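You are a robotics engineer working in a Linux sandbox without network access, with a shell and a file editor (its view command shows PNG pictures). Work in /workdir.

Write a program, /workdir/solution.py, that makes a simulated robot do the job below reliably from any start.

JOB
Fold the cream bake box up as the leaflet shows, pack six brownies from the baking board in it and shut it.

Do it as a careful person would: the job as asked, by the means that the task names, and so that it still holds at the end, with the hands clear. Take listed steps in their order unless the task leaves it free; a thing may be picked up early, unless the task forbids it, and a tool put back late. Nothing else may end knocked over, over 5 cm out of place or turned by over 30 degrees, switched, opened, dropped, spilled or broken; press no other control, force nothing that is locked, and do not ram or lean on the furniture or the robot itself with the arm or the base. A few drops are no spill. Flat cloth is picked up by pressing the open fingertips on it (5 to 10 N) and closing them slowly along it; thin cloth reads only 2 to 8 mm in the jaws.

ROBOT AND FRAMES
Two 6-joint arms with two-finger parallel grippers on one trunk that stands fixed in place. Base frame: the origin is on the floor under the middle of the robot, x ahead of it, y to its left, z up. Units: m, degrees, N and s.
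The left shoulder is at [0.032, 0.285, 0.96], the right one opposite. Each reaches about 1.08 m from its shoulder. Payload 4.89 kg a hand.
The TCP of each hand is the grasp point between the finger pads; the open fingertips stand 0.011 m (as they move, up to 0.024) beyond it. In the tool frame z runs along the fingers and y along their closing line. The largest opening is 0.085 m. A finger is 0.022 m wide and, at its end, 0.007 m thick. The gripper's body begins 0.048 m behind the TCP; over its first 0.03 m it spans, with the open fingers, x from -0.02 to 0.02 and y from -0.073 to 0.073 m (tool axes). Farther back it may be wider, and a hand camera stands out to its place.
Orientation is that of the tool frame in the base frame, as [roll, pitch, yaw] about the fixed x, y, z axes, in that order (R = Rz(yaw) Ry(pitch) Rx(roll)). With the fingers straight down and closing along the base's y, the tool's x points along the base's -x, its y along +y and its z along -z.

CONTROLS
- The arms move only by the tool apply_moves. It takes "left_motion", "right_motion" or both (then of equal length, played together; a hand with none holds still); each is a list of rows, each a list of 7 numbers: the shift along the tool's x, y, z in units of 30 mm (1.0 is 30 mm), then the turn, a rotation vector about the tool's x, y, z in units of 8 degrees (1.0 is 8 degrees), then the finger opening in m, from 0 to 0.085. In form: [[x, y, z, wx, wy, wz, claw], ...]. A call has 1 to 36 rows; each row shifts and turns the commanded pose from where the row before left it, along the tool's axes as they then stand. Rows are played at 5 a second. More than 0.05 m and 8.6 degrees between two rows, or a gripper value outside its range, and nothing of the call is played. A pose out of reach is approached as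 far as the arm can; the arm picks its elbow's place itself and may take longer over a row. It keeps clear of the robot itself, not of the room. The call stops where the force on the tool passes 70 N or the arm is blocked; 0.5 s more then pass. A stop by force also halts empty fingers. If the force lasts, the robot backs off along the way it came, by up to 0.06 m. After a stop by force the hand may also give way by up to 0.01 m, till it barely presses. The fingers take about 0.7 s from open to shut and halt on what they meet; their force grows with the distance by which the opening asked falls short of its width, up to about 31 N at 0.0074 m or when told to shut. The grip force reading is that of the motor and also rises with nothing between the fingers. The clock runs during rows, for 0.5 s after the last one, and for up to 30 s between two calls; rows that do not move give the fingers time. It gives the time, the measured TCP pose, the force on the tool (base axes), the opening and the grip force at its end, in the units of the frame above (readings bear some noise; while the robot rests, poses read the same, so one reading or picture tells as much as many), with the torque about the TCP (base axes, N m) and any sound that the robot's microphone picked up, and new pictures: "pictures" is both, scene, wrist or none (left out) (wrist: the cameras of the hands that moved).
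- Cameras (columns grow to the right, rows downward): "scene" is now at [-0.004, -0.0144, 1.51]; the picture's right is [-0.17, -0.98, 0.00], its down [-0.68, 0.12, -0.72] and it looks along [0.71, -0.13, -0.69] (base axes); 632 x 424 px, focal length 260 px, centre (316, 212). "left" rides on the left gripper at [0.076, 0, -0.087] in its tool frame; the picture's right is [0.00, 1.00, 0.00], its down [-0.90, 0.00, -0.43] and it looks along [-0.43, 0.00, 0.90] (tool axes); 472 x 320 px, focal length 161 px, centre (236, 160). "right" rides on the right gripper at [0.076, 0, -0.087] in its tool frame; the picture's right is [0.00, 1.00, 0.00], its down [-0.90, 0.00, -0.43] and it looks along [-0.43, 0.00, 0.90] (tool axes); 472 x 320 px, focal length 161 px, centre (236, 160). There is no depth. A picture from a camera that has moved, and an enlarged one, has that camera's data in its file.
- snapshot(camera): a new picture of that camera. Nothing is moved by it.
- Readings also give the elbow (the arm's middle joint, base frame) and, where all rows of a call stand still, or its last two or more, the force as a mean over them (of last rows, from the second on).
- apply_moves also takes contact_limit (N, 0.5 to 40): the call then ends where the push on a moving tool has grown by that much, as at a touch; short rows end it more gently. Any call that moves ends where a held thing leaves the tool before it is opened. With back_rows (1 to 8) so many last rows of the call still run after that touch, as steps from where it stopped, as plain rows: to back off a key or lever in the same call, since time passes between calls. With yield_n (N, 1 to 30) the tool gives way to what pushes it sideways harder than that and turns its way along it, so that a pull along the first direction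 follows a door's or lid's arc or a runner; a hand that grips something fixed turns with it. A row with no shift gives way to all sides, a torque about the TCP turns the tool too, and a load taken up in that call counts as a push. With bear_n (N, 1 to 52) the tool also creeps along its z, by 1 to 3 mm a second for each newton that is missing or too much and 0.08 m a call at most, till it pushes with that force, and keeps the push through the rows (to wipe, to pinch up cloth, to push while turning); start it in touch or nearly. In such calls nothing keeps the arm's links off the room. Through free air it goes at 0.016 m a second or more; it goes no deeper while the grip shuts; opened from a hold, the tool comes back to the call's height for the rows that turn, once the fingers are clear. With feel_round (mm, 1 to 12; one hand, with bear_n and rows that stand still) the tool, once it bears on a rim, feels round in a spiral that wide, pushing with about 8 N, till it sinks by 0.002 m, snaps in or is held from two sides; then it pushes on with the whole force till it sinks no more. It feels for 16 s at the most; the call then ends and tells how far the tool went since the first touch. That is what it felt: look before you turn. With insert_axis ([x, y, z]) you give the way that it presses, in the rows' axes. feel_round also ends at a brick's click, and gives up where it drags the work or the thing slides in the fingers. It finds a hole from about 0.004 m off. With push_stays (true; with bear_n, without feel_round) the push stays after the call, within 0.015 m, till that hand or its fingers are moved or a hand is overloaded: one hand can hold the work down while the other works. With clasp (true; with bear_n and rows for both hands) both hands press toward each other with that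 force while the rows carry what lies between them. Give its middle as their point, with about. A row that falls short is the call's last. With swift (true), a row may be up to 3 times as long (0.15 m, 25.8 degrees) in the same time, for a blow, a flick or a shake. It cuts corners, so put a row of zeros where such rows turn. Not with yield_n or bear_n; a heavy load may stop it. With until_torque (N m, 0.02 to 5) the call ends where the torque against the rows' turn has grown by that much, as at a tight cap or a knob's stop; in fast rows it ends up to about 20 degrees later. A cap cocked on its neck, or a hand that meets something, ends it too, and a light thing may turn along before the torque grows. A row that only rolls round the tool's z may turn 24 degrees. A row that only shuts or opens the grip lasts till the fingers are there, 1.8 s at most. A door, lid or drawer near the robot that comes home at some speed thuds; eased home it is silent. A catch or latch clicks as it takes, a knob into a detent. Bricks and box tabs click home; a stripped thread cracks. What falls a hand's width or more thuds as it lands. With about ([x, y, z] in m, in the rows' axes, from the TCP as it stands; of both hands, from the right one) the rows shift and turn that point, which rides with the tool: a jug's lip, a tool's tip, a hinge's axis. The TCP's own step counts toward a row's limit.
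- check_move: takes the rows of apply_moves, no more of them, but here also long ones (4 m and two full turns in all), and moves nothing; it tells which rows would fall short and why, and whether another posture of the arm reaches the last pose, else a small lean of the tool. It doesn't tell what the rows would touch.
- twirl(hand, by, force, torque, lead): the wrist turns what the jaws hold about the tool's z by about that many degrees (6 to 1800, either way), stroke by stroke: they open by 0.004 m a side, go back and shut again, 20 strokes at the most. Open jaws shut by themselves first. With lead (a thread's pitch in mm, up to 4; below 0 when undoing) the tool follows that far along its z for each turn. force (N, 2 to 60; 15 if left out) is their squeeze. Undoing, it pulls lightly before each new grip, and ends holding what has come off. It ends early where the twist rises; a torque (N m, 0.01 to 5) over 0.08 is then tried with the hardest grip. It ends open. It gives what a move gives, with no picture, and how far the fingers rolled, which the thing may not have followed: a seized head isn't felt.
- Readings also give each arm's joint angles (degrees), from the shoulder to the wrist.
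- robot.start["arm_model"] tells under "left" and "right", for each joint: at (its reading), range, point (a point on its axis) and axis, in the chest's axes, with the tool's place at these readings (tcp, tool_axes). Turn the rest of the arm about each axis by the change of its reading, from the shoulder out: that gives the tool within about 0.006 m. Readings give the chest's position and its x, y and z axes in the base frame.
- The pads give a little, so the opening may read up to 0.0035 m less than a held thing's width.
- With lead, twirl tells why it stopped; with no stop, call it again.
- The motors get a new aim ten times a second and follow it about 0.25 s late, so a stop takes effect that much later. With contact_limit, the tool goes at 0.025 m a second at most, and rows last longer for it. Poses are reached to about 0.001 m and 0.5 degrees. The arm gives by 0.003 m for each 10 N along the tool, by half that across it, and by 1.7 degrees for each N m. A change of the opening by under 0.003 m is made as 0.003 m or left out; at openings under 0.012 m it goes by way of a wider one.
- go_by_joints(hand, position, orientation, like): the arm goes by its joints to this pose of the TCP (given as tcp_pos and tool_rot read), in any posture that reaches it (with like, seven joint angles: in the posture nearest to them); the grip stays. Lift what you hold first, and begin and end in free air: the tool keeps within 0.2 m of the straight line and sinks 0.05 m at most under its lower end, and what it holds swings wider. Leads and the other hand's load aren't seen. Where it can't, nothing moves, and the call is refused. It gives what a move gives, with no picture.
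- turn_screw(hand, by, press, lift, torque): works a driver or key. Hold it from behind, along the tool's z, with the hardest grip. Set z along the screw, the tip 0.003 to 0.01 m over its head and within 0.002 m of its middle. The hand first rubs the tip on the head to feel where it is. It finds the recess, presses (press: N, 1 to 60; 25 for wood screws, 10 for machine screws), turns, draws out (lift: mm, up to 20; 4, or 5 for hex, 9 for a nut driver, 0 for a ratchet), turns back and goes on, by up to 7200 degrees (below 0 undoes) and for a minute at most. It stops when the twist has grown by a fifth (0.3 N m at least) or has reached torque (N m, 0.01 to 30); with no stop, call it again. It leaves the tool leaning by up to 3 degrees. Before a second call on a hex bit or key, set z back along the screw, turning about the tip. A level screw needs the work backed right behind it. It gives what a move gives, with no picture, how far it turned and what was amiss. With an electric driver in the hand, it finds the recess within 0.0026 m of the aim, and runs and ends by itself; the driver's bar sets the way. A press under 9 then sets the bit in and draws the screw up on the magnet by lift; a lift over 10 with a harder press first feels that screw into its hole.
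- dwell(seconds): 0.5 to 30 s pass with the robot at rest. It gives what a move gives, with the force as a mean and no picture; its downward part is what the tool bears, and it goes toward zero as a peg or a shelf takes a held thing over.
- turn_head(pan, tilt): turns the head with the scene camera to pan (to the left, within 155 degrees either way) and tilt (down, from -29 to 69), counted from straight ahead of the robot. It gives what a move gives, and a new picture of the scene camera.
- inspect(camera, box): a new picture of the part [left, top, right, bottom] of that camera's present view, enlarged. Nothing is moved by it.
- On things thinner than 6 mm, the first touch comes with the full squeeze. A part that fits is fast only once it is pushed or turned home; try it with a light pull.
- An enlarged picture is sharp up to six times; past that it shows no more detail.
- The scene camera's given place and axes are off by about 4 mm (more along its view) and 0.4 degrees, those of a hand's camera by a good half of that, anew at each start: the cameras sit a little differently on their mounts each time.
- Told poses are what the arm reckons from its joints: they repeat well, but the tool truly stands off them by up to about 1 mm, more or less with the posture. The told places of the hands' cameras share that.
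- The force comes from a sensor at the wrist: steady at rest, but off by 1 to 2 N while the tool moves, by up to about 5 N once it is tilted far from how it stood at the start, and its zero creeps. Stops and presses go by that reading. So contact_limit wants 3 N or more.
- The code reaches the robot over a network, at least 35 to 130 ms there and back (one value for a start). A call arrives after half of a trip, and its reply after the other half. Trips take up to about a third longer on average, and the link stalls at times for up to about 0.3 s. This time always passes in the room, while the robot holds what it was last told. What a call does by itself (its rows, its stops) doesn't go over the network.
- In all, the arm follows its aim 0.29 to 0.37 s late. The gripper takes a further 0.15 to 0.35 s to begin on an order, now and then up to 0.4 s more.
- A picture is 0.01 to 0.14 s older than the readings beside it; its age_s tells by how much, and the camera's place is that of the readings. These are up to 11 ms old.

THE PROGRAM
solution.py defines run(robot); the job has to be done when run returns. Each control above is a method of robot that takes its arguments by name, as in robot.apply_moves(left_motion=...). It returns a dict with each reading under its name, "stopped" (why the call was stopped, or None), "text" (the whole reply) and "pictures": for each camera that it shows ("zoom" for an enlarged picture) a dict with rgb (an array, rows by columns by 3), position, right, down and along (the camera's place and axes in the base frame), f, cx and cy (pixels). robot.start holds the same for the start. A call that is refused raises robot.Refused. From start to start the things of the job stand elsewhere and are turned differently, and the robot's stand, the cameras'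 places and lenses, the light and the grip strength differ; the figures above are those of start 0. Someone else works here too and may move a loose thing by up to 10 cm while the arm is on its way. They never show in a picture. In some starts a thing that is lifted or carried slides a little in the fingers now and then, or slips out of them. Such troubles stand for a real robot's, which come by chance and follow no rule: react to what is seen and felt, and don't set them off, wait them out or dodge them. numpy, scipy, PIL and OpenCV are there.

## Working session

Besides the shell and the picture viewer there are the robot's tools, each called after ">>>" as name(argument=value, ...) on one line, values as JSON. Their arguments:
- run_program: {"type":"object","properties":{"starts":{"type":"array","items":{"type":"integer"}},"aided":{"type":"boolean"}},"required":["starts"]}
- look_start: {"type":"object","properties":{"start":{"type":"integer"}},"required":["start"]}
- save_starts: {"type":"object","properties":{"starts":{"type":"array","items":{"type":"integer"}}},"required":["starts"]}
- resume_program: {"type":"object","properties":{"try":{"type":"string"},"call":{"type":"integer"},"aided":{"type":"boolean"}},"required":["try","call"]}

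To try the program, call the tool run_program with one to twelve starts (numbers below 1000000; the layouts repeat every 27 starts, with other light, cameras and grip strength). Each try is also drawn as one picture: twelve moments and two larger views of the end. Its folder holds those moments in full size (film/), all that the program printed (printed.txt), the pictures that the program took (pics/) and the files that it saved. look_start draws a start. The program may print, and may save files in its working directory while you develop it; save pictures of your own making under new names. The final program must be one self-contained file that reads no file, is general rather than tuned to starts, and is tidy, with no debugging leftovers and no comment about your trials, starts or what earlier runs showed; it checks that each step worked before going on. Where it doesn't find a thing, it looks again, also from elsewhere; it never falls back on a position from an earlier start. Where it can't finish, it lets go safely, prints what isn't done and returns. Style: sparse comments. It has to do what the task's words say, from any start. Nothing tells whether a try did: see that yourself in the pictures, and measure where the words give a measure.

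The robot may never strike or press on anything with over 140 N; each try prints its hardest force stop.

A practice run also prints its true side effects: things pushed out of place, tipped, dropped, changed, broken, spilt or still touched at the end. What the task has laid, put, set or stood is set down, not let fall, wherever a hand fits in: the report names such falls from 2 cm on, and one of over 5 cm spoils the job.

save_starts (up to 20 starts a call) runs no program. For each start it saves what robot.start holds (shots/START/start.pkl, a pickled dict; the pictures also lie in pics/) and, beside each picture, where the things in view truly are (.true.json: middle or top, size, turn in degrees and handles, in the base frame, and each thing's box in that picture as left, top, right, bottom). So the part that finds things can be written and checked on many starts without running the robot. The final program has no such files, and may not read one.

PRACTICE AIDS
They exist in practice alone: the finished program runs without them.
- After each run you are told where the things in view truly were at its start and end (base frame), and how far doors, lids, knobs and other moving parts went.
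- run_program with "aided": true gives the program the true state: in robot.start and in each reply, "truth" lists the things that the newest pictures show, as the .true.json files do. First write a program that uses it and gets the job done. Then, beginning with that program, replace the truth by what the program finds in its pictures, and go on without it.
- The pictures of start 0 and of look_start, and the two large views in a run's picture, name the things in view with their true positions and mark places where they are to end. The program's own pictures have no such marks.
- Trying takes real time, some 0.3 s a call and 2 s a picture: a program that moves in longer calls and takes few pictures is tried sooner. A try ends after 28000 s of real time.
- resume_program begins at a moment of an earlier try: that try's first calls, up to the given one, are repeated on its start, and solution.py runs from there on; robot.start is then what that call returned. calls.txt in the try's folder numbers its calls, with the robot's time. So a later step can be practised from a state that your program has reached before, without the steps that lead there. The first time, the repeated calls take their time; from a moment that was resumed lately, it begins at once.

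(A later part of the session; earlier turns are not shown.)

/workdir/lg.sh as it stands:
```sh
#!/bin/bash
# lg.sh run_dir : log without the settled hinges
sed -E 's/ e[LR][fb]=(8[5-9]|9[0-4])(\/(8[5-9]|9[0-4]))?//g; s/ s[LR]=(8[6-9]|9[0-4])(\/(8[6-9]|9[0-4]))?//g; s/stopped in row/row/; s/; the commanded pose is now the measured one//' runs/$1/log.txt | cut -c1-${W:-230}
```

```bash
cd /workdir && W=190 bash lg.sh 045_start42 | sed -n '/== 7/,/== 8/p' | grep -vE " here | look " | sed -E 's/the force on the tool changed by.*/guard/' | head -48;  W=150 bash lg.sh 045_start52 | grep -B3 -A4 "no way"; grep -h straighten runs/045_*/log.txt | sed -E 's/.*d=\(([-0-9.]+),.*sup=([0-9.]+) err=\(([-0-9.]+),.*/\1,\3/' | tr '\n' ' '
```

```text
== 7 pack #254 t=520 real=803
   #255 ! row 2 (left hand): left
  #274 t=552 out=6 in  true 
  #279 hover_over d=(1.2,0.3,0) sup=0.81 err=(1.3,0.1,z0,-0)
  #284 pack_one d=(1.5,2.2,-0) sup=0.73 err=(3.5,-0.0,z-3,-1)
  #288 straighten d=(0.3,1.5,0) sup=0.74 err=(2.3,0.2,z0,-0)
  #294 t=585 out=5 in (28,-43)-90 true (29,-41)
  #299 hover_over d=(0.9,0.4,-1) sup=0.78 err=(1.5,0.3,z0,0)
  #304 pack_one d=(2.3,0.7,0) sup=0.53 err=(3.8,-1.6,z-2,0)
  #308 straighten d=(-0.1,2.3,-0) sup=0.68 err=(1.3,0.1,z0,0)
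  #314 t=617 out=4 in (28,-43)-90 (-28,-43)-90 true (33,-42) (-26,-41)
  #319 hover_over d=(-0.0,2.2,5) sup=0.59 err=(17.2,-72.5,z0,2)
  #324 pack_one d=(2.5,-0.2,-0) sup=0.64 err=(-0.9,-2.5,z0,0)
  #328 straighten d=(5.1,2.0,-0) sup=0.88 err=(1.6,-0.3,z0,0)
  #335 t=651 out=3 in (28,-43)-90 (-28,-43)-90 (32,10)0 true (33,-42) (-26,-41) (35,11)
  #340 hover_over d=(2.1,5.6,89) sup=0.50 err=(2.7,6.5,z0,90)
packing: the place is out of reach; trying again
  #350 t=670 out=3 in (28,-43)-90 (-28,-43)-90 (32,10)0 true (33,-41) (-26,-41) (35,12)
  #355 hover_over d=(2.1,5.9,89) sup=0.48 err=(2.8,6.6,z0,90)
packing: the place is out of reach; trying again
  #365 t=688 out=3 in (28,-43)-90 (-28,-43)-90 (32,10)0 true (33,-41) (-26,-41) (35,12)
  #370 hover_over d=(-0.5,3.0,5) sup=0.76 err=(-1.6,3.4,z0,-0)
  #375 pack_one d=(-1.4,1.9,-0) sup=0.61 err=(-5.9,0.8,z3,-0)
   #377 ! row 7 (right hand): guard
   #379 ! row 4 (right hand): guard
packing: row 7 (right hand): guard
  #390 t=725 out=3 in (28,-43)-90 (-28,-43)-90 (32,10)0 true (33,-41) (-26,-42) (34,12)
  #395 hover_over d=(1.2,0.4,1) sup=0.61 err=(-0.9,1.5,z0,-0)
  #400 pack_one d=(-0.4,2.0,-0) sup=0.53 err=(0.4,3.0,z-1,-1)
  #404 straighten d=(1.3,-0.7,0) sup=0.89 err=(2.0,0.3,z0,-0)
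  #410 t=753 out=2 in (28,-43)-90 (-28,-43)-90 (32,10)0 (-32,11)0 true (33,-41) (-26,-42) (34,12) (-34,11)
  #415 hover_over d=(1.6,0.0,1) sup=0.59 err=(-0.8,0.5,z0,0)
  #420 pack_one None err=(-48.8,-1.6,z64,-0)
packing: the brownie is not in the fingers; trying again
  #429 t=779 out=2 in (28,-43)-90 (-28,-43)-90 (32,10)0 (-32,11)0 true (33,-41) (-26,-42) (34,12) (-34,11)
  #434 hover_over d=(1.9,-0.1,0) sup=0.65 err=(-1.4,1.0,z0,-1)
   #438 ! row 2 (right hand): left
  #440 pack_one None err=(-48.8,-1.5,z64,-0)
packing: the brownie is not in the fingers; trying again
  #449 t=807 out=2 in (28,-43)-90 (-28,-43)-90 (32,10)0 (-32,11)0 true (33,-41) (-26,-42) (35,12) (-33,11)
  #454 hover_over d=(1.1,-0.2,-0) sup=0.61 err=(-1.1,0.8,z0,-1)
  #459 pack_one d=(1.9,0.6,-0) sup=0.66 err=(3.0,0.8,z-3,1)
  #463 straighten d=(5.0,-0.5,0) sup=0.36 err=(5.2,-0.3,z0,1)
  #470 t=840 out=1 in (28,-43)-90 (-28,-43)-90 (32,10)0 (-32,11)0 (32,61)0 true (33,-41) (-26,-42) (32,66) (-33,11)
  #475 hover_over d=(2.0,-4.2,0) sup=0.43 err=(0.6,-3.6,z0,-1)
  #480 pack_one d=(-3.0,0.9,-0) sup=0.75 err=(2.7,2.1,z-4,0)
   #482 ! row 4 (right hand): left
   #483 ! row 4 (right hand): guard
  #292 t=596 out=5 in (33,-48)0 true (32,-44)
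  #297 hover_over d=(-16.8,-17.1,-9) sup=0.33 err=(14.6,-6.8,z0,-9)
  #302 hover_over d=(-15.4,9.8,9) sup=0.69 err=(-0.9,3.0,z0,0)
packing: there is no way to take a brownie into the box; trying again
  #306 t=619 look  sup=0.95 back=22 lid=-2 flap=90 wL=40 wR=38
  #311 t=622 out=5 in (33,-48)0 true (32,-43)
  #316 hover_over d=(0.8,-2.5,-0) sup=0.78 err=(3.4,0.3,z0,-0)
  #321 pack_one d=(1.4,2.1,0) sup=0.86 err=(4.7,3.4,z-5,0)
1.9,1.6 1.8,1.0 0.6,2.3 1.4,1.6 4.3,4.0 2.5,1.7 -0.3,2.4 -0.4,1.9 0.6,2.3 0.1,2.6 3.8,6.5 1.7,3.2 0.8,0.9 -0.3,1.2 1.0,1.1 3.2,1.7 1.4,1.5 6.5,7.0 1.9,1.9 1.4,1.3 -0.3,1.7 -0.9,2.0 3.6,2.6 3.5,2.4 -0.0,-0.4 1.5,2.6 0.6,-0.6 2.2,2.6 2.1,4.2 0.3,2.3 -0.1,1.3 5.1,1.6 1.3,2.0 5.0,5.2 6.2,13.8 0.2,2.1 -0.9,1.3 -1.0,2.3 -0.3,2.5 3.9,4.3 4.4,6.2 2.4,0.6 2.7,1.0 3.6,2.1 3.6,1.2 3.2,0.7   #430 straighten None err=(-1.4,1.2,z0,0) 0.3,2.2 -0.4,1.3 3.0,1.9 0.0,0.7 6.5,5.4 5.7,2.4 -1.5,2.1 -1.8,2.5 -0.9,2.7 -0.3,3.0 1.4,5.6 1.8,3.8 
```

```bash
cd /workdir; wc -l src/*; cat src/f_pack.py
```

```text
  110 src/a_geometry.py
  440 src/b_vision.py
  189 src/c_robot.py
  172 src/d_strokes.py
  553 src/e_job.py
  246 src/f_pack.py
 1710 total
    # ---- packing

    def in_box(self):
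        return [at_frame(PACKED, self.frame.child(*place)) for place in self.packed]

    def note_packed(self, brownie):
        self.packed.append((*self.frame.local(frame_of(brownie).origin)[:2], brownie['yaw'] - self.box['yaw']))

    def find_strays(self, picture):
        """Note the missing brownies that this picture shows, in the box or out of it."""
        for brownie in self.in_box() + self.brownies:
            picture.strike_out(brownie)
        self.brownies += find_brownies(picture, self.table, self.floor_at)[:6 - len(self.brownies) - len(self.packed)]

    def count_brownies(self):
        """Make sure of the brownies in the box and on the board, and look farther for any that are missing."""
        def shows(brownie):
            top = top_of(brownie)
            top = top[CARD.first_hit(self.box, picture.eye, top)[0] > 1]
            return len(top) < 10 or picture.read(picture.brown, top).mean() > 0.45

        def missing():
            return len(self.brownies) + len(self.packed) < 6

        self.park()
        picture = self.eyes.zoom(self.frame.world([(x, y, 0) for x, y in rectangle(-90, 90, -90, 90)]), 90)
        self.packed = [place for place, brownie in zip(self.packed, self.in_box()) if shows(brownie)]
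        self.find_goods()
        if missing():
            self.find_strays(picture)
        places = np.array([self.frame.origin, frame_of(self.board).origin])
        if missing():
            self.find_strays(self.eyes.zoom(places, 260))
        for place in places:
            for picture in self.from_above(place, 300) if missing() else []:
                self.find_strays(picture)

    def slots(self, across, others):
        """The next free place in each half of the box for a brownie that is held across this width."""
        box, length, slots = self.frame, 95 - across, []
        taken = np.vstack([*map(BROWNIE.points, others), box.world([(0, 200, 0)])])
        for s in (1, -1):
            later = max(0, 2 - sum(s * box.local(frame_of(state).origin)[0] > 0 for state in filter(inside, others)))
            places = ((y, box.child(s * (across / 2 + 6.5), y + length / 2, -90), room) for room in range(7, 1, -1)
                      for y in range(FLAP_ROOM, 83 - length - later * (43 + room)))
            slots += itertools.islice(((y, place) for y, place, room in places
                                       if gap_to(taken, at_frame(self.box, place), (length, across)) >= room), 1)
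        return [Frame(*place.origin[:2], TABLE + 3, place.yaw) for _, place in sorted(slots, key=lambda slot: slot[0])]

    def descent(self, take):
        return [self.raised(take + unit(take.p * (1, 1, 0)) * -60), take + 50 * UP]

    def ferry(self, start, end, lean, across):
        """The poses that carry a brownie: low over the table, higher only where the box's wall is near."""
        poses, swing = [], end.yaw - start.yaw
        for t in np.linspace(0, 1, 2 + int(max(np.linalg.norm(end.origin - start.origin) / 25, abs(swing) / 8))):
            x, y, _ = start.origin + (end.origin - start.origin) * t
            near = gap_to(vec(x, y, 0), self.box, (176, 186)) < 75
            poses.append(brownie_grip(Frame(x, y, HIGH if near else LOW, start.yaw + swing * t), lean, across - SQUEEZE))
        return poses

    def packing_way(self, brownie):
        """The hand, the grip's frames on the brownie and in the box, its lean and its width; None if there is no way."""
        others = [state for state in self.brownies + self.in_box() if state is not brownie]
        things = np.vstack([CARD.points(self.box), *map(BROWNIE.points, others)])
        for across, extra in ((52, 0), (43, 90)):
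            slots = self.slots(across, others)
            for slot, lean, hand, spin, flip in itertools.product(slots, (12, 0, 20, 27), (RIGHT, LEFT), (0, 180), (0, -1, 1)):
                end, lean = slot.child(0, 0, spin), lean * cos(spin)
                start = Frame(*frame_of(brownie).origin, end.yaw + wrap(brownie['yaw'] + extra - end.yaw, 180) + 180 * flip)
                take, put = brownie_grip(start, lean, across + 14), brownie_grip(end, lean, across + 4)
                if abs(start.yaw - end.yaw) < 200 and min(hand_gap(take, things), hand_gap(put, things)) > 0.5:
                    path = [*self.descent(take), take, *self.ferry(start, end, lean, across), put, self.raised(put)]
                    if self.hands.could(hand, path):
                        return hand, start, end, lean, across

    def hover_over(self, brownie):
        """Bring a hand over the brownie and look closely; returns the way to pack it."""
        for _ in range(3):
            way = self.packing_way(brownie)
            if not way:
                raise Trouble('there is no way to take a brownie into the box')
            hand, start, end, lean, across = way
            self.park(OTHER[hand])
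            _, hover = self.reach([(hand, self.descent(brownie_grip(start, lean, across + 14)))])
            self.hands.go({hand: hover})
            seen = fit_brownie(brownie, self.eyes.snap(hand), 15)
            if not seen:
                raise Trouble('the brownie is not where it was')
            shift, swing = np.hypot(seen['x'] - brownie['x'], seen['y'] - brownie['y']), wrap(seen['yaw'] - brownie['yaw'], 180)
            brownie.update(seen)
            if shift < 7 and abs(swing) < 12:
                return hand, Frame(*frame_of(seen).origin, start.yaw + swing), end, lean, across
        raise Trouble('the brownie does not stay in place')

    def set_down(self, hand, spot, lean, across):
        """Lower the held brownie onto the spot, and open the jaws."""
        hands, down = self.hands, brownie_grip(spot, lean, across - SQUEEZE) + 1.5 * UP
        try:
            hands.go({hand: slow(10, [down])}, guard=4)
        except Trouble:
            if hands.pose(hand).p[2] > down.p[2] + 13:
                raise
        hands.go({hand: [brownie_grip(spot, lean, across + 4) + (hands.aim[hand].p - down.p)] * 2})

    def straighten(self, hand, slot, across):
        """Look at the brownie between the open jaws; if it has slid in them, shift it to its slot."""
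        brownie = at_frame(PACKED, slot.child(0, 0, 90 * (across < 50)))
        seen = settle_brownie(brownie, self.eyes.snap(hand), {'x': 6, 'y': 6, 'yaw': 2})
        off = slot.local(frame_of(seen).origin)[0] if seen else 0
        if abs(off) > 4:
            loose = self.hands.aim[hand]
            tight, shift = loose.opened(across - SQUEEZE), -off * slot.R[:, 0]
            self.hands.go({hand: [tight, tight, *slow(3, [tight + shift]), loose + shift, loose + shift]})
        return brownie

    def draw_out(self, hand):
        self.hands.go({hand: slow(15, [self.hands.aim[hand] + 62 * UP])})

    def pack_one(self, brownie):
        hands = self.hands
        hand, start, end, lean, across = self.hover_over(brownie)
        take, path = brownie_grip(start, lean, across + 14), self.ferry(start, end, lean, across)
        hands.go({hand: [take + 28 * UP]})
        hands.go({hand: [take]}, guard=4)
        hands.go({hand: [brownie_grip(start, lean, across - SQUEEZE)] * 2})
        hands.go({hand: [*slow(12, path[:1]), *slow(30, path[1:])]})
        held = at_frame({'z': HIGH}, end.child(0, 0, 90 * (across < 50)))
        if not settle_brownie(held, self.eyes.snap(hand), {'x': 5, 'y': 5, 'z': 6, 'yaw': 1}):
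            raise Trouble('the brownie is not in the fingers')
        try:
            self.check_box()
            self.set_down(hand, end, lean, across)
        except Trouble:
            hands.go({hand: slow(30, path[::-1])})
            self.set_down(hand, start, lean, across)
            self.draw_out(hand)
            raise
        self.note_packed(self.straighten(hand, end, across))
        self.draw_out(hand)

    def pack(self):
        def all_packed():
            self.count_brownies()
            return len(self.packed) >= 6

        def turn_of(brownie):
            tries = sum(np.hypot(brownie['x'] - other['x'], brownie['y'] - other['y']) < 15 for other in failures)
            return tries // 2, not inside(brownie), -np.hypot(brownie['x'], brownie['y'] + 420)

        def may_stay(brownie):
            return (inside(brownie) and self.frame.local(BROWNIE.points(brownie))[:, 1].min() > FLAP_ROOM - 6
                    and any(fit_brownie(brownie, picture, 10) for picture in self.from_above(frame_of(brownie).origin, 180)))

        def step(_):
            for brownie in sorted(self.brownies, key=turn_of):
                if self.packing_way(brownie):
                    failures.append(brownie)
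                    self.pack_one(brownie)
                    return failures.pop()
                if may_stay(brownie):
                    return self.note_packed(brownie)
            raise Trouble('no brownie that can be packed is to be seen')

        failures = []
        self.move_box(125, 90)
        self.repeat('packing', all_packed, step, 16)

    # ---- shutting

    def bend_back_wall(self, _):
        """Crease the back wall upright while the box is held down by a side wall."""
        def ways(hand):
            start = self.box['back'] + self.box['lid'] * 0.75 - 6
            return lambda box: self.lid_ways(box, [hand], 101, (55, 68), start)

        def rim(hand):
            return -86.5 * side_of(self.frame, self.table, hand), -45, 53

        hand = next((hand for hand in (RIGHT, LEFT) if any(self.teams(self.frame, ways(hand), rim(hand)))), RIGHT)
        self.fold(ways(hand), rim(hand), {'back': 45, 'lid': 3}, {'back': (10, 75), 'lid': (-10, 30)})
        self.unpin()

    def tuck_wings(self, _):
        """Both hands press the wings in and draw the lid over by them, till they are inside the side walls."""
        strokes = {}
        for hand in HANDS:
            stroke = wing_stroke(self.frame, side_of(self.frame, self.table, hand), self.box['back'], self.box['lid'],
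                                 min(self.box[wing] for wing in WINGS))
            _, strokes[hand] = self.reach([(hand, stroke)])
        self.check_box()
        self.expect({'back': 90, 'lid': 60, **dict.fromkeys(WINGS, 88)}, LID_RANGES)
        self.hands.go(strokes)
        self.park()
        self.look()

    def press_lid(self, _):
        """One hand pushes the lid down while the other steers its flap in behind the front wall."""
        def steer_ways(hand):
            s = side_of(self.frame, self.table, hand)
            return [(hand, way) for lean in (0.3, 0.15)
                    for way in either_way(steer_stroke(self.frame, s, lean, self.box['flap']), -self.table.R[:, 0])]

        def push_ways():
            return [(hand, way) for hand in (RIGHT, LEFT) if any(self.could(*way) for way in steer_ways(OTHER[hand]))
                    for way in either_way(push_stroke(self.frame, side_of(self.frame, self.table, hand), min(self.box['lid'], 70)),
                                          -self.table.R[:, 0])]

        pusher, (touch, first, *lower) = self.approach(push_ways())
        self.hands.go({pusher: [touch, first]})
        self.hands.pressing = {pusher: first}
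        guide, steer = self.reach(steer_ways(OTHER[pusher]))
        self.hands.go({guide: steer[:3]})
        self.hands.go({guide: steer[3:6], pusher: lower[:3]})
        self.hands.pressing = {pusher: lower[2]}
        self.hands.go({guide: steer[6:]})
        self.hands.pressing = {}
        self.expect({'back': 90, 'lid': 91, 'flap': 90}, {**LID_RANGES, 'flap': (50, 110)}, (0, -130, 50))
        self.hands.go({pusher: [*lower[3:], *lower[-1:] * 25]})
        self.lid_home = self.hands.pose(pusher).p[2] - lower[-1].p[2] < 11
        self.hands.go({pusher: slow(8, [lower[-1] + 30 * UP])})
        self.park()
        self.robot.dwell(seconds=5)
        self.look()

    def shut(self):
        self.repeat('bending the back wall', lambda: self.box['back'] > 33, self.bend_back_wall)
        self.repeat('tucking the wings in', lambda: self.box['back'] > 80 and min(self.box[wing] for wing in WINGS) > 68, self.tuck_wings)
        self.repeat('shutting the lid', lambda: self.lid_home and self.box['back'] + self.box['lid'] > 172, self.press_lid)


def run(robot):
    job = Job(robot)
    steps = [('find the blank and the brownies', job.survey), ('fold the sides up', job.fold_sides),
             ('fold the ears in', job.fold_ears), ('roll the front wall', job.fold_front),
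             ('lock the front wall', job.seat_front), ("fold the lid's flap and wings", job.fold_lid_flaps),
             ('raise the lid', job.raise_lid), ('pack the brownies', job.pack), ('shut the box', job.shut)]
    for k, (name, step) in enumerate(steps):
        try:
            step()
        except (Trouble, robot.Refused) as trouble:
            print(f'Stopped: {trouble}. Not done: {", ".join(name for name, _ in steps[k:])}.')
            with contextlib.suppress(Trouble, robot.Refused):
                job.let_go()
            return
    print('The box is folded, packed with six brownies and shut.')
```

```bash
cd /workdir; cat src/e_job.py
```

```text
# ---------------------------------------------------------------- ways to make each fold
# Each gives (hand, stroke) pairs, the best first. A hand works on its own side of the box.

def either_way(stroke, toward):
    """The stroke with the hand camera on one side and on the other, the one facing `toward` first."""
    return sorted((stroke, [pose.rolled() for pose in stroke]), key=lambda way: -way[0].R[:, 0] @ toward)


def side_of(box, table, hand):
    """The sign of the box's x on this hand's side."""
    return 1 if SIDE[hand] * box.R[:, 0] @ table.R[:, 1] > 0 else -1


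def pin_ways(box, table, hand, at):
    return [(hand, either_way(press_stroke(box, at, (table.R @ turn(UP, swing) @ Y * SIDE[hand]) @ box.R, tilt, 44, 16), UP)[0])
            for tilt, swing in ((25, 0), (35, 0), (35, 25 * SIDE[hand]), (35, -25 * SIDE[hand]))]


def first_side_ways(box, table, along, top):
    stroke = crease_stroke(box, (-86.5, along), -X, 51.5, top, 25)
    return [(hand, way) for hand in HANDS for way in either_way(stroke, -SIDE[hand] * table.R[:, 1])]


def crease_ways(box, table, s, *crease):
    hand = max(HANDS, key=lambda hand: s * side_of(box, table, hand))
    return [(hand, way) for way in either_way(crease_stroke(box, *crease), -table.R[:, 0])]


def ear_ways(box, table, s, t):
    hand = max(HANDS, key=lambda hand: s * side_of(box, table, hand))
    return [(hand, way) for way in either_way(ear_stroke(box, s, t), -table.R[:, 0])]


def lift_ways(box, table, hinge, out, *lift):
    return [(hand, way) for rise in (42, 54) for hand in (RIGHT, LEFT)
            for way in either_way(lift_stroke(box, hinge, out, side_of(box, table, hand) * X, rise, *lift), -table.R[:, 0])]


def twist_ways(box, table, front):
    return [(hand, way) for hand in (RIGHT, LEFT) for lean in (20, 0)
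            for way in either_way(twist_stroke(box, front, -lean * side_of(box, table, hand)), -box.R[:, 0])]


def roll_ways(box, table):
    return [(hand, way) for hand in (RIGHT, LEFT) for lean in (15, 0)
            for way in either_way(roll_stroke(box, -lean * side_of(box, table, hand)), -box.R[:, 0])]


# ---------------------------------------------------------------- the job

DEPTH = 378
SQUEEZE = 4.5
FLAP_ROOM = -69
PACKED = {'z': TABLE + 3}
LOW, HIGH = TABLE + 42, TABLE + 67
TRAY_PIN, LID_PIN, LIFT_PIN = (0, 27, 3), (0, 208, 3), (0, -5, 3)
SIDES = [('side', s) for s in (-1, 1)]
WINGS = [('wing', s) for s in (-1, 1)]
LID_RANGES = {'back': (10, 95), 'lid': (-10, 95), **dict.fromkeys(WINGS, (10, 95))}
EARS = [('ear', s, t) for s in (-1, 1) for t in (1, -1)]


def gap_to(points, state, size):
    return np.linalg.norm(np.maximum(np.abs(frame_of(state).local(points)[..., :2]) - vec(*size) / 2, 0), axis=-1).min()


def apart(a, b):
    """How far the box's far corners lie apart in two states."""
    return np.hypot(a['x'] - b['x'], a['y'] - b['y']) + 2.5 * abs(wrap(a['yaw'] - b['yaw']))


def overbend(attempt):
    return min(168 + 5 * attempt, 178)


def inside(brownie):
    return brownie['z'] == PACKED['z']


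class Job:
    def __init__(self, robot):
        self.robot = robot
        self.hands = Hands(robot, self.clears)
        self.eyes = Eyes(robot, self.hands)
        self.box = {'x': 820.0, 'y': 120.0, 'z': TABLE, 'yaw': 0.0, **{hinge: 0.0 for hinge in CARD.hinges}}
        self.loose, self.former, self.unknown, self.close = set(), {}, {}, None
        self.table = self.board = self.stand = self.pinned_at = None
        self.brownies, self.packed = [], []
        self.lid_home = False

    @property
    def frame(self):
        return frame_of(self.box)

    # ---- moving

    def clears(self, wrists):
        """Whether an arm's wrist joints keep clear of the table and of what lies on it."""
        if not self.board:
            return wrists[:, 2].min() > TABLE + 120
        depth, _, height = self.table.local(wrists).T
        low = wrists[height < 115]
        return np.hypot(np.minimum(depth, 0), height).min() > 79 and (not len(low) or self.clearance(low) > 70)

    def raised(self, pose):
        return Pose(pose.p + UP * max(0, max(CARD.points(self.box)[:, 2].max() + 55, TABLE + 110) - pose.p[2]), pose.R, pose.gap)

    def park(self, *hands):
        ups = {hand: self.raised(self.hands.aim[hand]) for hand in hands or HANDS if hand not in self.hands.pressing}
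        self.hands.go({hand: [up, *self.hands.way_home(hand, up, up.gap)] for hand, up in ups.items()})

    def from_air(self, stroke):
        return [self.raised(stroke[0]), *stroke]

    def could(self, hand, stroke):
        return self.hands.could(hand, self.from_air(stroke))

    def route(self, hand, stroke):
        """A way through free air to the start of a stroke that the arm can then follow, or None."""
        up, entry = self.raised(self.hands.aim[hand]), stroke[0]
        for detour in ([], self.hands.way_home(hand, up, entry.gap)):
            route = [up, up.opened(entry.gap), *detour, self.raised(entry), entry]
            if self.hands.can(hand, route + stroke[1:]):
                return route

    def reach(self, ways):
        """Go to the start of the first way that can be followed; returns its hand and the rest of its stroke."""
        for hand, stroke in ways:
            route = self.route(hand, stroke)
            if route:
                self.hands.go({hand: route})
                return hand, stroke[1:]
        raise Trouble('the place is out of reach')

    def approach(self, ways):
        """Like reach, and make sure that the box has not been moved meanwhile."""
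        way = self.reach(ways)
        self.check_box()
        return way

    def let_go(self):
        """Open any hold, draw the hands back along their fingers and bring them to rest."""
        hands = self.hands
        hands.pressing, hands.laden = {}, None
        for hand in HANDS:
            aim = hands.aim[hand]
            if aim.p[2] < self.raised(aim).p[2]:
                loosened = aim.opened(max(aim.gap, 20) if hands.pose(hand).gap > aim.gap + 1.5 else aim.gap)
                with contextlib.suppress(Trouble):
                    hands.go({hand: slow(12, [loosened, loosened + aim.R[:, 2] * -45])})
        for hand in HANDS:
            try:
                self.park(hand)
            except Trouble:
                hands.swing_home(hand)

    def unpin(self):
        hands, self.hands.pressing = list(self.hands.pressing), {}
        for hand in hands:
            self.hands.go({hand: slow(15, [self.hands.aim[hand] + 30 * UP])})
        self.park()

    def teams(self, box, ways, at):
        """The ways for one hand to hold the card down at this place that let the other make the fold."""
        for hand, stroke in ways(box):
            if self.could(hand, stroke):
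                for holder, pin in pin_ways(box, self.table, OTHER[hand], at):
                    if self.could(holder, pin) and self.hands.allowed((holder, self.from_air(pin)), (hand, self.from_air(stroke))):
                        yield holder, pin

    def can_fold(self, ways, at):
        return lambda box: any(self.teams(box, ways, at))

    def pin(self, ways, at):
        """Hold the card down with one hand so that the other can fold it; first move the box if it stands badly."""
        self.unpin()
        if self.stand and not (self.stands_well() and any(self.teams(self.frame, ways, at))):
            self.move_box(*self.stand, [self.can_fold(ways, at)])
        hand, (near, pressed) = self.approach(self.teams(self.frame, ways, at))
        self.hands.go({hand: [near]}, guard=7)
        free = self.hands.force(hand)[2]
        self.hands.go({hand: [pressed]})
        self.hands.pressing, self.pinned_at = {hand: pressed}, at
        if self.hands.force(hand)[2] - free < 12:
            raise Trouble('the card is not held down')
        self.check_box()

    def fold(self, ways, at, *expected):
        """Make one stroke on the pinned card, then measure the hinges that it has moved."""
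        def free_ways():
            return [(hand, stroke) for hand, stroke in ways(self.frame) if hand not in self.hands.pressing]

        if not (self.hands.pressing and self.pinned_at == at and any(self.route(*way) for way in free_ways())):
            self.pin(ways, at)
        hand, stroke = self.reach(free_ways())
        self.expect(*expected)
        self.hands.go({hand: stroke})
        self.park()
        self.look()

    def repeat(self, what, done, step, tries=5):
        """Do a step till it has worked."""
        for attempt in range(tries):
            if done():
                return
            try:
                step(attempt)
            except Trouble as trouble:
                print(f'{what}: {trouble}; trying again')
                self.let_go()
                self.look()
        if not done():
            raise Trouble(f'{what} did not work')

    # ---- looking

    def view(self, hand, point, roll, distance):
        """A picture from the hand's camera over a point, or None if it cannot get there."""
        toward = unit((self.hands.arms[hand].points[0] - point) * (1, 1, 0))
        turns = [turn(np.cross(UP, toward), lean) @ turn(UP, roll) @ DOWN for lean in (0, 12, 24, 36)]
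        sight = HAND_CAMERA + vec(-0.1, 0, 1) * distance
        try:
            self.reach([(hand, [Pose(point - R @ sight, R, 0)]) for R in turns])
        except Trouble:
            return None
        return self.eyes.snap(hand)

    def zoom(self, margin):
        return self.eyes.zoom(np.vstack(CARD.polygons(self.box)), margin)

    def from_above(self, point, distance):
        """One hand camera's picture of this point, if either hand gets there."""
        self.unpin()
        picture = next(filter(None, (self.view(hand, point, 0, distance) for hand in (RIGHT, LEFT))), None)
        self.park()
        return [picture] if picture else []

    def box_pictures(self):
        """Ever wider and other views of the box, each with the distance within which to search it."""
        near = self.from_above(self.frame.world(self.close), 220) if self.close else []
        yield [self.zoom(30), *near], 0
        self.park()
        yield [self.zoom(130)], 130
        self.unpin()
        yield [self.zoom(320)], 320
        yield [*self.from_above(self.frame.origin, 340), self.zoom(150)], 150

    def expect(self, angles, unknown, close=None):
        """Note where a stroke is to leave these hinges. The next look searches the unknown ones
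        through their ranges, and sees the place `close` from near by."""
        self.former, self.unknown, self.close = {hinge: self.box[hinge] for hinge in angles}, unknown, close
        self.box.update(angles)
        self.loose.update(angles)

    def find_box(self, pictures, reach):
        guesses = [self.box, {**self.box, **self.former}] if self.former else [self.box]
        guesses += [search_card(guess, pictures[0], reach) for guess in guesses if reach]
        return max((locate_card(guess, pictures, self.loose, self.unknown) for guess in guesses),
                   key=lambda result: merit(result[0], pictures))

    def look(self):
        """Find the box and the angles of its hinges."""
        for pictures, reach in self.box_pictures():
            state, support = self.find_box(pictures, reach)
            if support > (0.7 if reach else 0.82):
                self.box, self.former, self.unknown, self.close = state, {}, {}, None
                return
        raise Trouble('the box is not to be seen')

    def box_in_place(self):
        state, support = self.find_box([self.zoom(30)], 0)
        if support < 0.85:
            state, support = self.find_box([self.zoom(110)], 110)
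        return support > 0.55 and apart(state, self.box) < 5

    def check_box(self):
        if not self.box_in_place():
            raise Trouble('the box has been moved')

    def find_blank(self, mounts, pictures=()):
        """Fit the flat blank and these cameras' mounts to each other."""
        state, support = fit(CARD, card_look, self.box, [self.zoom(40), *pictures], {'x': 30, 'y': 30, 'yaw': 10},
                             (24, 18, 12, 8, 6, 4, 2.5, 2.5), mounts)
        if support > 0.75:
            self.box = state
        return support > 0.75

    def calibrate(self):
        """Find the blank and correct all three cameras on it."""
        mounts = [(self.eyes.mounts['scene'], vec(4, 4, 10, 0.4, 0.4, 0.4))]
        mounts += [(self.eyes.mounts[hand], vec(2.3, 2.3, 5, 0.25, 0.25, 0.25)) for hand in HANDS]
        pan, tilt = self.robot.start['head pan, tilt']
        for extra in (0, 0, 0, 20, -20):
            if extra:
                self.robot.turn_head(pan=pan + extra, tilt=tilt)
            for mount, _ in mounts:
                mount[:] = 0
            self.box = search_card(self.box, self.eyes.snap('scene'), 320)
            if self.find_blank(mounts[:1]):
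                pictures = []
                for hand, along in ((LEFT, 250), (RIGHT, -130)):
                    pictures += [self.view(hand, self.frame.world((0, along, 0)), *view) for view in ((-65, 300), (0, 170), (65, 300))]
                    self.park()
                if self.box_in_place() and self.find_blank(mounts, filter(None, pictures)):
                    return
        raise Trouble('the blank is not to be seen')

    def floor_at(self, point):
        if np.abs(self.frame.local(point)[:2]).max() < 86:
            return TABLE + 3
        return TABLE + 10 * (gap_to(point, self.board, (150, 250)) == 0)

    def board_pictures(self):
        """Views of the places where the board may be, each with a guess and the distance within which to search."""
        self.park()
        wide = self.eyes.snap('scene')
        guesses = [self.board] if self.board else []
        guesses += [at_frame(self.box, self.table.child(200, along, 0)) for along in (-300, 300)]
        for guess in guesses:
            board, share = find_board(wide, guess, 260, self.box)
            if share > 0.45:
                yield self.eyes.zoom(np.vstack(BOARD.polygons(board)), 110), board, 24
        for guess in guesses:
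            yield from ((picture, guess, 200) for picture in self.from_above(frame_of(guess).origin, 340))

    def find_goods(self):
        """Find the board and the brownies on it and around it."""
        for picture, guess, reach in self.board_pictures():
            board, share = find_board(picture, guess, reach, self.box)
            if share > 0.35:
                self.board = board
                picture.brown[picture.cover(CARD.polygons(self.box))] = 0
                self.brownies = find_brownies(picture, self.table, self.floor_at)[:6 - len(self.packed)]
                return
        raise Trouble('the baking board is not to be seen')

    def survey(self):
        self.hands.go({hand: [REST[hand]] for hand in HANDS})
        self.hands.rest_joints = {hand: self.hands.joints(hand) for hand in HANDS}
        self.calibrate()
        rough, _ = find_table_edge(self.eyes.snap('scene'), Frame(self.box['x'] - 130, self.box['y'], TABLE, 0), 190, 60, 5)
        edge, clear = find_table_edge(self.eyes.zoom(rough.world([(0, -300, 0), (0, 300, 0)]), 40), rough, 10, 2, 1)
        if clear < 0.04:
            raise Trouble("the table's edge is not to be seen")
        self.table = edge.child(0, edge.local((600, 40, TABLE))[1], 0)
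        self.find_goods()

    # ---- moving the box

    def clearance(self, points):
        return min([gap_to(points, self.board, (150, 250))] + [gap_to(points, state, (43, 52)) for state in self.brownies])

    def station(self, depth, yaw, folds=()):
        """A place along the table's edge that leaves room for the hands and lets them make these folds."""
        outline = self.frame.local(CARD.points(self.box))
        ears = vec(*[(x, y, 0) for x in (-225, -180, 180, 225) for y in range(70, 190, 10)])
        places = [place for place in (self.table.child(depth, along, yaw) for along in range(-100, 500, 20))
                  if self.clearance(place.world(outline)) > 25
                  and (yaw > -45 or all(gap_to(place.world(ears), state, (43, 52)) > 0 for state in self.brownies))
                  and self.table.local(place.origin)[1] > self.table.local(frame_of(self.board).origin)[1]]
        best = -1, None
        for place in sorted(places, key=lambda place: abs(self.table.local(place.origin)[1]))[:16]:
            count = sum(bool(fold(place)) for fold in folds)
            if count > best[0]:
                best = count, place
            if count == len(folds):
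                break
        if not best[1]:
            raise Trouble('there is no room for the box')
        return best[1]

    def way_to(self, goal):
        """The frames through which the box slides to goal, clear of the things on the table."""
        start, table = self.frame, self.table
        outline = start.local(CARD.points(self.box))[::3]
        a, b, swing = table.local(start.origin), table.local(goal.origin), wrap(goal.yaw - start.yaw)
        deepest = max(DEPTH, table.local(start.world(outline))[:, 0].max())
        room = min(12, self.clearance(start.world(outline)))
        frames = []
        for t in span(0, 1, 1 / max(abs(swing) / 6, np.linalg.norm(b - a) / 20, 1)):
            (depth, along, _), yaw = a + (b - a) * t, start.yaw + swing * t - table.yaw
            depth -= max(0, table.local(table.child(depth, along, yaw).world(outline))[:, 0].max() - deepest)
            places = [table.child(depth, along + extra, yaw) for extra in range(0, 200, 4)]
            frames.append(next((place for place in places if self.clearance(place.world(outline)) >= room), places[0]))
        return frames

    def drag(self, goal):
        """Slide the flat blank under two fingertips."""
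        def ways():
            frames = self.way_to(Frame(*goal.origin, self.box['yaw']))
            for tilt in (0, 15, 30):
                for hand in HANDS:
                    hover, near, pressed = press_stroke(self.frame, (10, 30, 3), -self.table.R[:, 0] @ self.frame.R, tilt, 70, 5)
                    slide = slow(12, [pressed + 1.05 * (frame.origin - self.frame.origin) for frame in frames])
                    yield from ((hand, way) for way in either_way([hover, near, pressed, *slide], -X))

        hand, (near, *slide) = self.approach(ways())
        self.hands.go({hand: [near]}, guard=7)
        self.hands.go({hand: slide})
        self.box = at_frame(self.box, Frame(*goal.origin, self.box['yaw']))
        self.park()
        self.look()

    def carry(self, goal):
        """Pinch a side wall and slide the box to goal."""
        def ways():
            frames = [self.frame, *self.way_to(goal)]
            for lean in (0, 20, -20):
                for hand in HANDS:
                    for s in (s for s in (-1, 1) if self.box['side', s] > 60):
                        def grip(frame, gap, height=23):
                            return wall_grip(frame, s, 15, lean, gap, height)
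                        stroke = [grip(frames[0], 36, 85), grip(frames[0], 36), *slow(25, [grip(frame, 0) for frame in frames]),
                                  grip(goal, 0), grip(goal, 30), grip(goal, 30, 85)]
                        yield from ((hand, way) for way in either_way(stroke, -X))

        hand, (down, pinch, *slide, release, up) = self.approach(ways())
        self.hands.go({hand: [down]}, guard=7)
        self.hands.go({hand: [pinch] * 2})
        if not 1 < self.hands.pose(hand).gap < 6:
            raise Trouble('the wall is not between the fingers')
        self.hands.laden = hand
        self.hands.go({hand: slide})
        self.hands.laden = None
        self.box = at_frame(self.box, goal)
        self.hands.go({hand: [release, release, up]})
        self.park()
        self.look()

    def stands_well(self):
        depth, yaw = self.stand
        return abs(self.table.local(self.frame.origin)[0] - depth) < 15 and abs(wrap(self.box['yaw'] - self.table.yaw - yaw)) < 8

    def move_box(self, depth, yaw, folds=()):
        """Stand the box so far from the table's edge and turned so."""
        self.unpin()
        self.find_goods()
        self.stand, goal = (depth, yaw), self.station(depth, yaw, folds)
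        self.repeat('moving the box', lambda: apart(self.box, at_frame(self.box, goal)) < 12, lambda _: self.carry(goal))

    # ---- folding

    def fold_side(self, s, ways, at):
        side, ears = ('side', s), [ear for ear in EARS if ear[1] == s]
        self.fold(ways, at, {side: 85, **dict.fromkeys(ears, -28)}, {side: (0, 120), **dict.fromkeys(ears, (-60, 10))})

    def fold_first_side(self, attempt):
        """Pull the blank to the table's edge till a side overhangs it, and fold that side."""
        yaw, outline = wrap(self.box['yaw'] - self.table.yaw), self.frame.local(CARD.points(self.box))
        along = 1.3 * yaw
        at = 30, along / 2, 3

        def ways(box):
            return first_side_ways(box, self.table, along, overbend(attempt))

        def overhangs():
            shift = self.table.local(self.frame.origin) - self.table.local(goal.origin)
            return -14 < shift[0] < 10 and abs(shift[1]) < 10

        self.unpin()
        depth, now, _ = self.table.local(self.frame.origin)
        depth -= self.table.local(self.frame.world((-120, along, 0)))[0] + 34
        places = [self.table.child(depth, now + extra, yaw) for extra in sorted(range(-200, 201, 20), key=abs)]
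        places = [place for place in places if self.clearance(place.world(outline)) > 12]
        goal = next(filter(self.can_fold(ways, at), places), None)
        if not goal:
            raise Trouble('there is no room for the blank')
        self.repeat('pulling the blank to the edge', overhangs, lambda _: self.drag(goal))
        self.fold_side(-1, ways, at)

    def second_side_ways(self, top):
        return lambda box: crease_ways(box, self.table, 1, (86.5, -50), X, 51.5, top, 25)

    def ear_ways(self, ear):
        return lambda box: ear_ways(box, self.table, *ear[1:])

    def front_ways(self, box):
        return lift_ways(box, self.table, (0, -91.5), -Y, 86.5, 30, 88, 0, 40)

    def fold_sides(self):
        self.repeat('folding a side', lambda: self.box['side', -1] > 76, self.fold_first_side)
        folds = [self.second_side_ways(168), *map(self.ear_ways, EARS), self.front_ways,
                 lambda box: twist_ways(box, self.table, 44), lambda box: roll_ways(box, self.table)]
        self.move_box(15, -90, [self.can_fold(ways, TRAY_PIN) for ways in folds])
        self.repeat('folding a side', lambda: self.box['side', 1] > 76,
                    lambda attempt: self.fold_side(1, self.second_side_ways(overbend(attempt)), TRAY_PIN))

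    def fold_ears(self):
        for ear in EARS:
            self.repeat('folding an ear', lambda: self.box[ear] > 78,
                        lambda _: self.fold(self.ear_ways(ear), TRAY_PIN, {ear: 92}, {ear: (-50, 130)}))

    def fold_front(self):
        def step(_):
            if self.box['front'] < 25:
                self.fold(self.front_ways, TRAY_PIN, {'front': 42}, {'front': (0, 80)})
            if self.box['top'] + self.box['inner'] < 35:
                self.fold(lambda box: twist_ways(box, self.table, self.box['front']), TRAY_PIN, {'front': 38, 'top': 49},
                          {'front': (10, 70), 'top': (0, 90)})
            rolled = {'front': 90, 'top': 80, 'inner': 100, **dict.fromkeys(SIDES + EARS, 90)}
            self.fold(lambda box: roll_ways(box, self.table), TRAY_PIN, rolled,
                      {'front': (0, 100), 'inner': (0, 130), 'top': (0, 110)}, (0, -50, 50))

        self.repeat('rolling the front wall', lambda: self.box['front'] > 80, step, 6)

    def seat_front(self):
        def ways(stroke, *options):
            return [(hand, way) for option in options for hand in (RIGHT, LEFT)
                    for way in either_way(stroke(self.frame, *option), -self.table.R[:, 1])]

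        def work(ways):
            hand, (near, *rest) = self.approach(ways)
            self.hands.go({hand: [near]}, guard=7)
            self.hands.go({hand: rest})
            self.park()

        def step(attempt):
            if attempt:
                work(ways(squeeze_stroke, *(((0, 45, -45)[attempt % 3], lean) for lean in (0, 15, -15))))
            work(ways(seat_stroke, (-X, 0), (-X, 15)))
            self.box.update(front=90, top=90, inner=90)
            self.loose -= {'front', 'top', 'inner'}
            self.look()

        self.move_box(150, 0)
        self.repeat('locking the front wall', lambda: self.hands.clicks >= 2 and self.box['top'] == 90, step, 5)

    def fold_lid_flaps(self):
        def flap_ways(top):
            return lambda box: lift_ways(box, self.table, (0, 315.3), Y, 70, 27, top, 15, 70)

        def wing_ways(s, top):
            return lambda box: crease_ways(box, self.table, s, (s * 82.1, 277), s * X, 42.4, top, 1)

        folds = [self.can_fold(ways, LID_PIN) for ways in (flap_ways(165), wing_ways(-1, 95), wing_ways(1, 95))]
        self.move_box(245, 90, folds)
        self.repeat("folding the lid's flap", lambda: self.box['flap'] > 84,
                    lambda attempt: self.fold(flap_ways(overbend(attempt) - 3), LID_PIN, {'flap': 92}, {'flap': (0, 120)}))
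        # The wings keep most of their spring: it is their rub on the side walls that holds the lid shut.
        for wing in WINGS:
            self.repeat('folding a wing', lambda: self.box[wing] > 33,
                        lambda _: self.fold(wing_ways(wing[1], 95), LID_PIN, {wing: 46}, {wing: (0, 90)}))

    def lid_ways(self, box, hands=(RIGHT, LEFT), top=66, rises=(42, 55), start=-5):
        return [(hand, way) for rise in rises for hand in hands for way in either_way(
            crease_stroke(box, (25 * side_of(box, self.table, hand), 91.5), Y, 223, top, 25, rise, start),
            SIDE[hand] * self.table.R[:, 1])]

    def raise_lid(self):
        unknown = {'back': (0, 60), 'lid': (-10, 20)}
        self.repeat('raising the lid', lambda: self.box['back'] + self.box['lid'] > 12,
                    lambda _: self.fold(self.lid_ways, LIFT_PIN, {'back': 22, 'lid': 0}, unknown))
```

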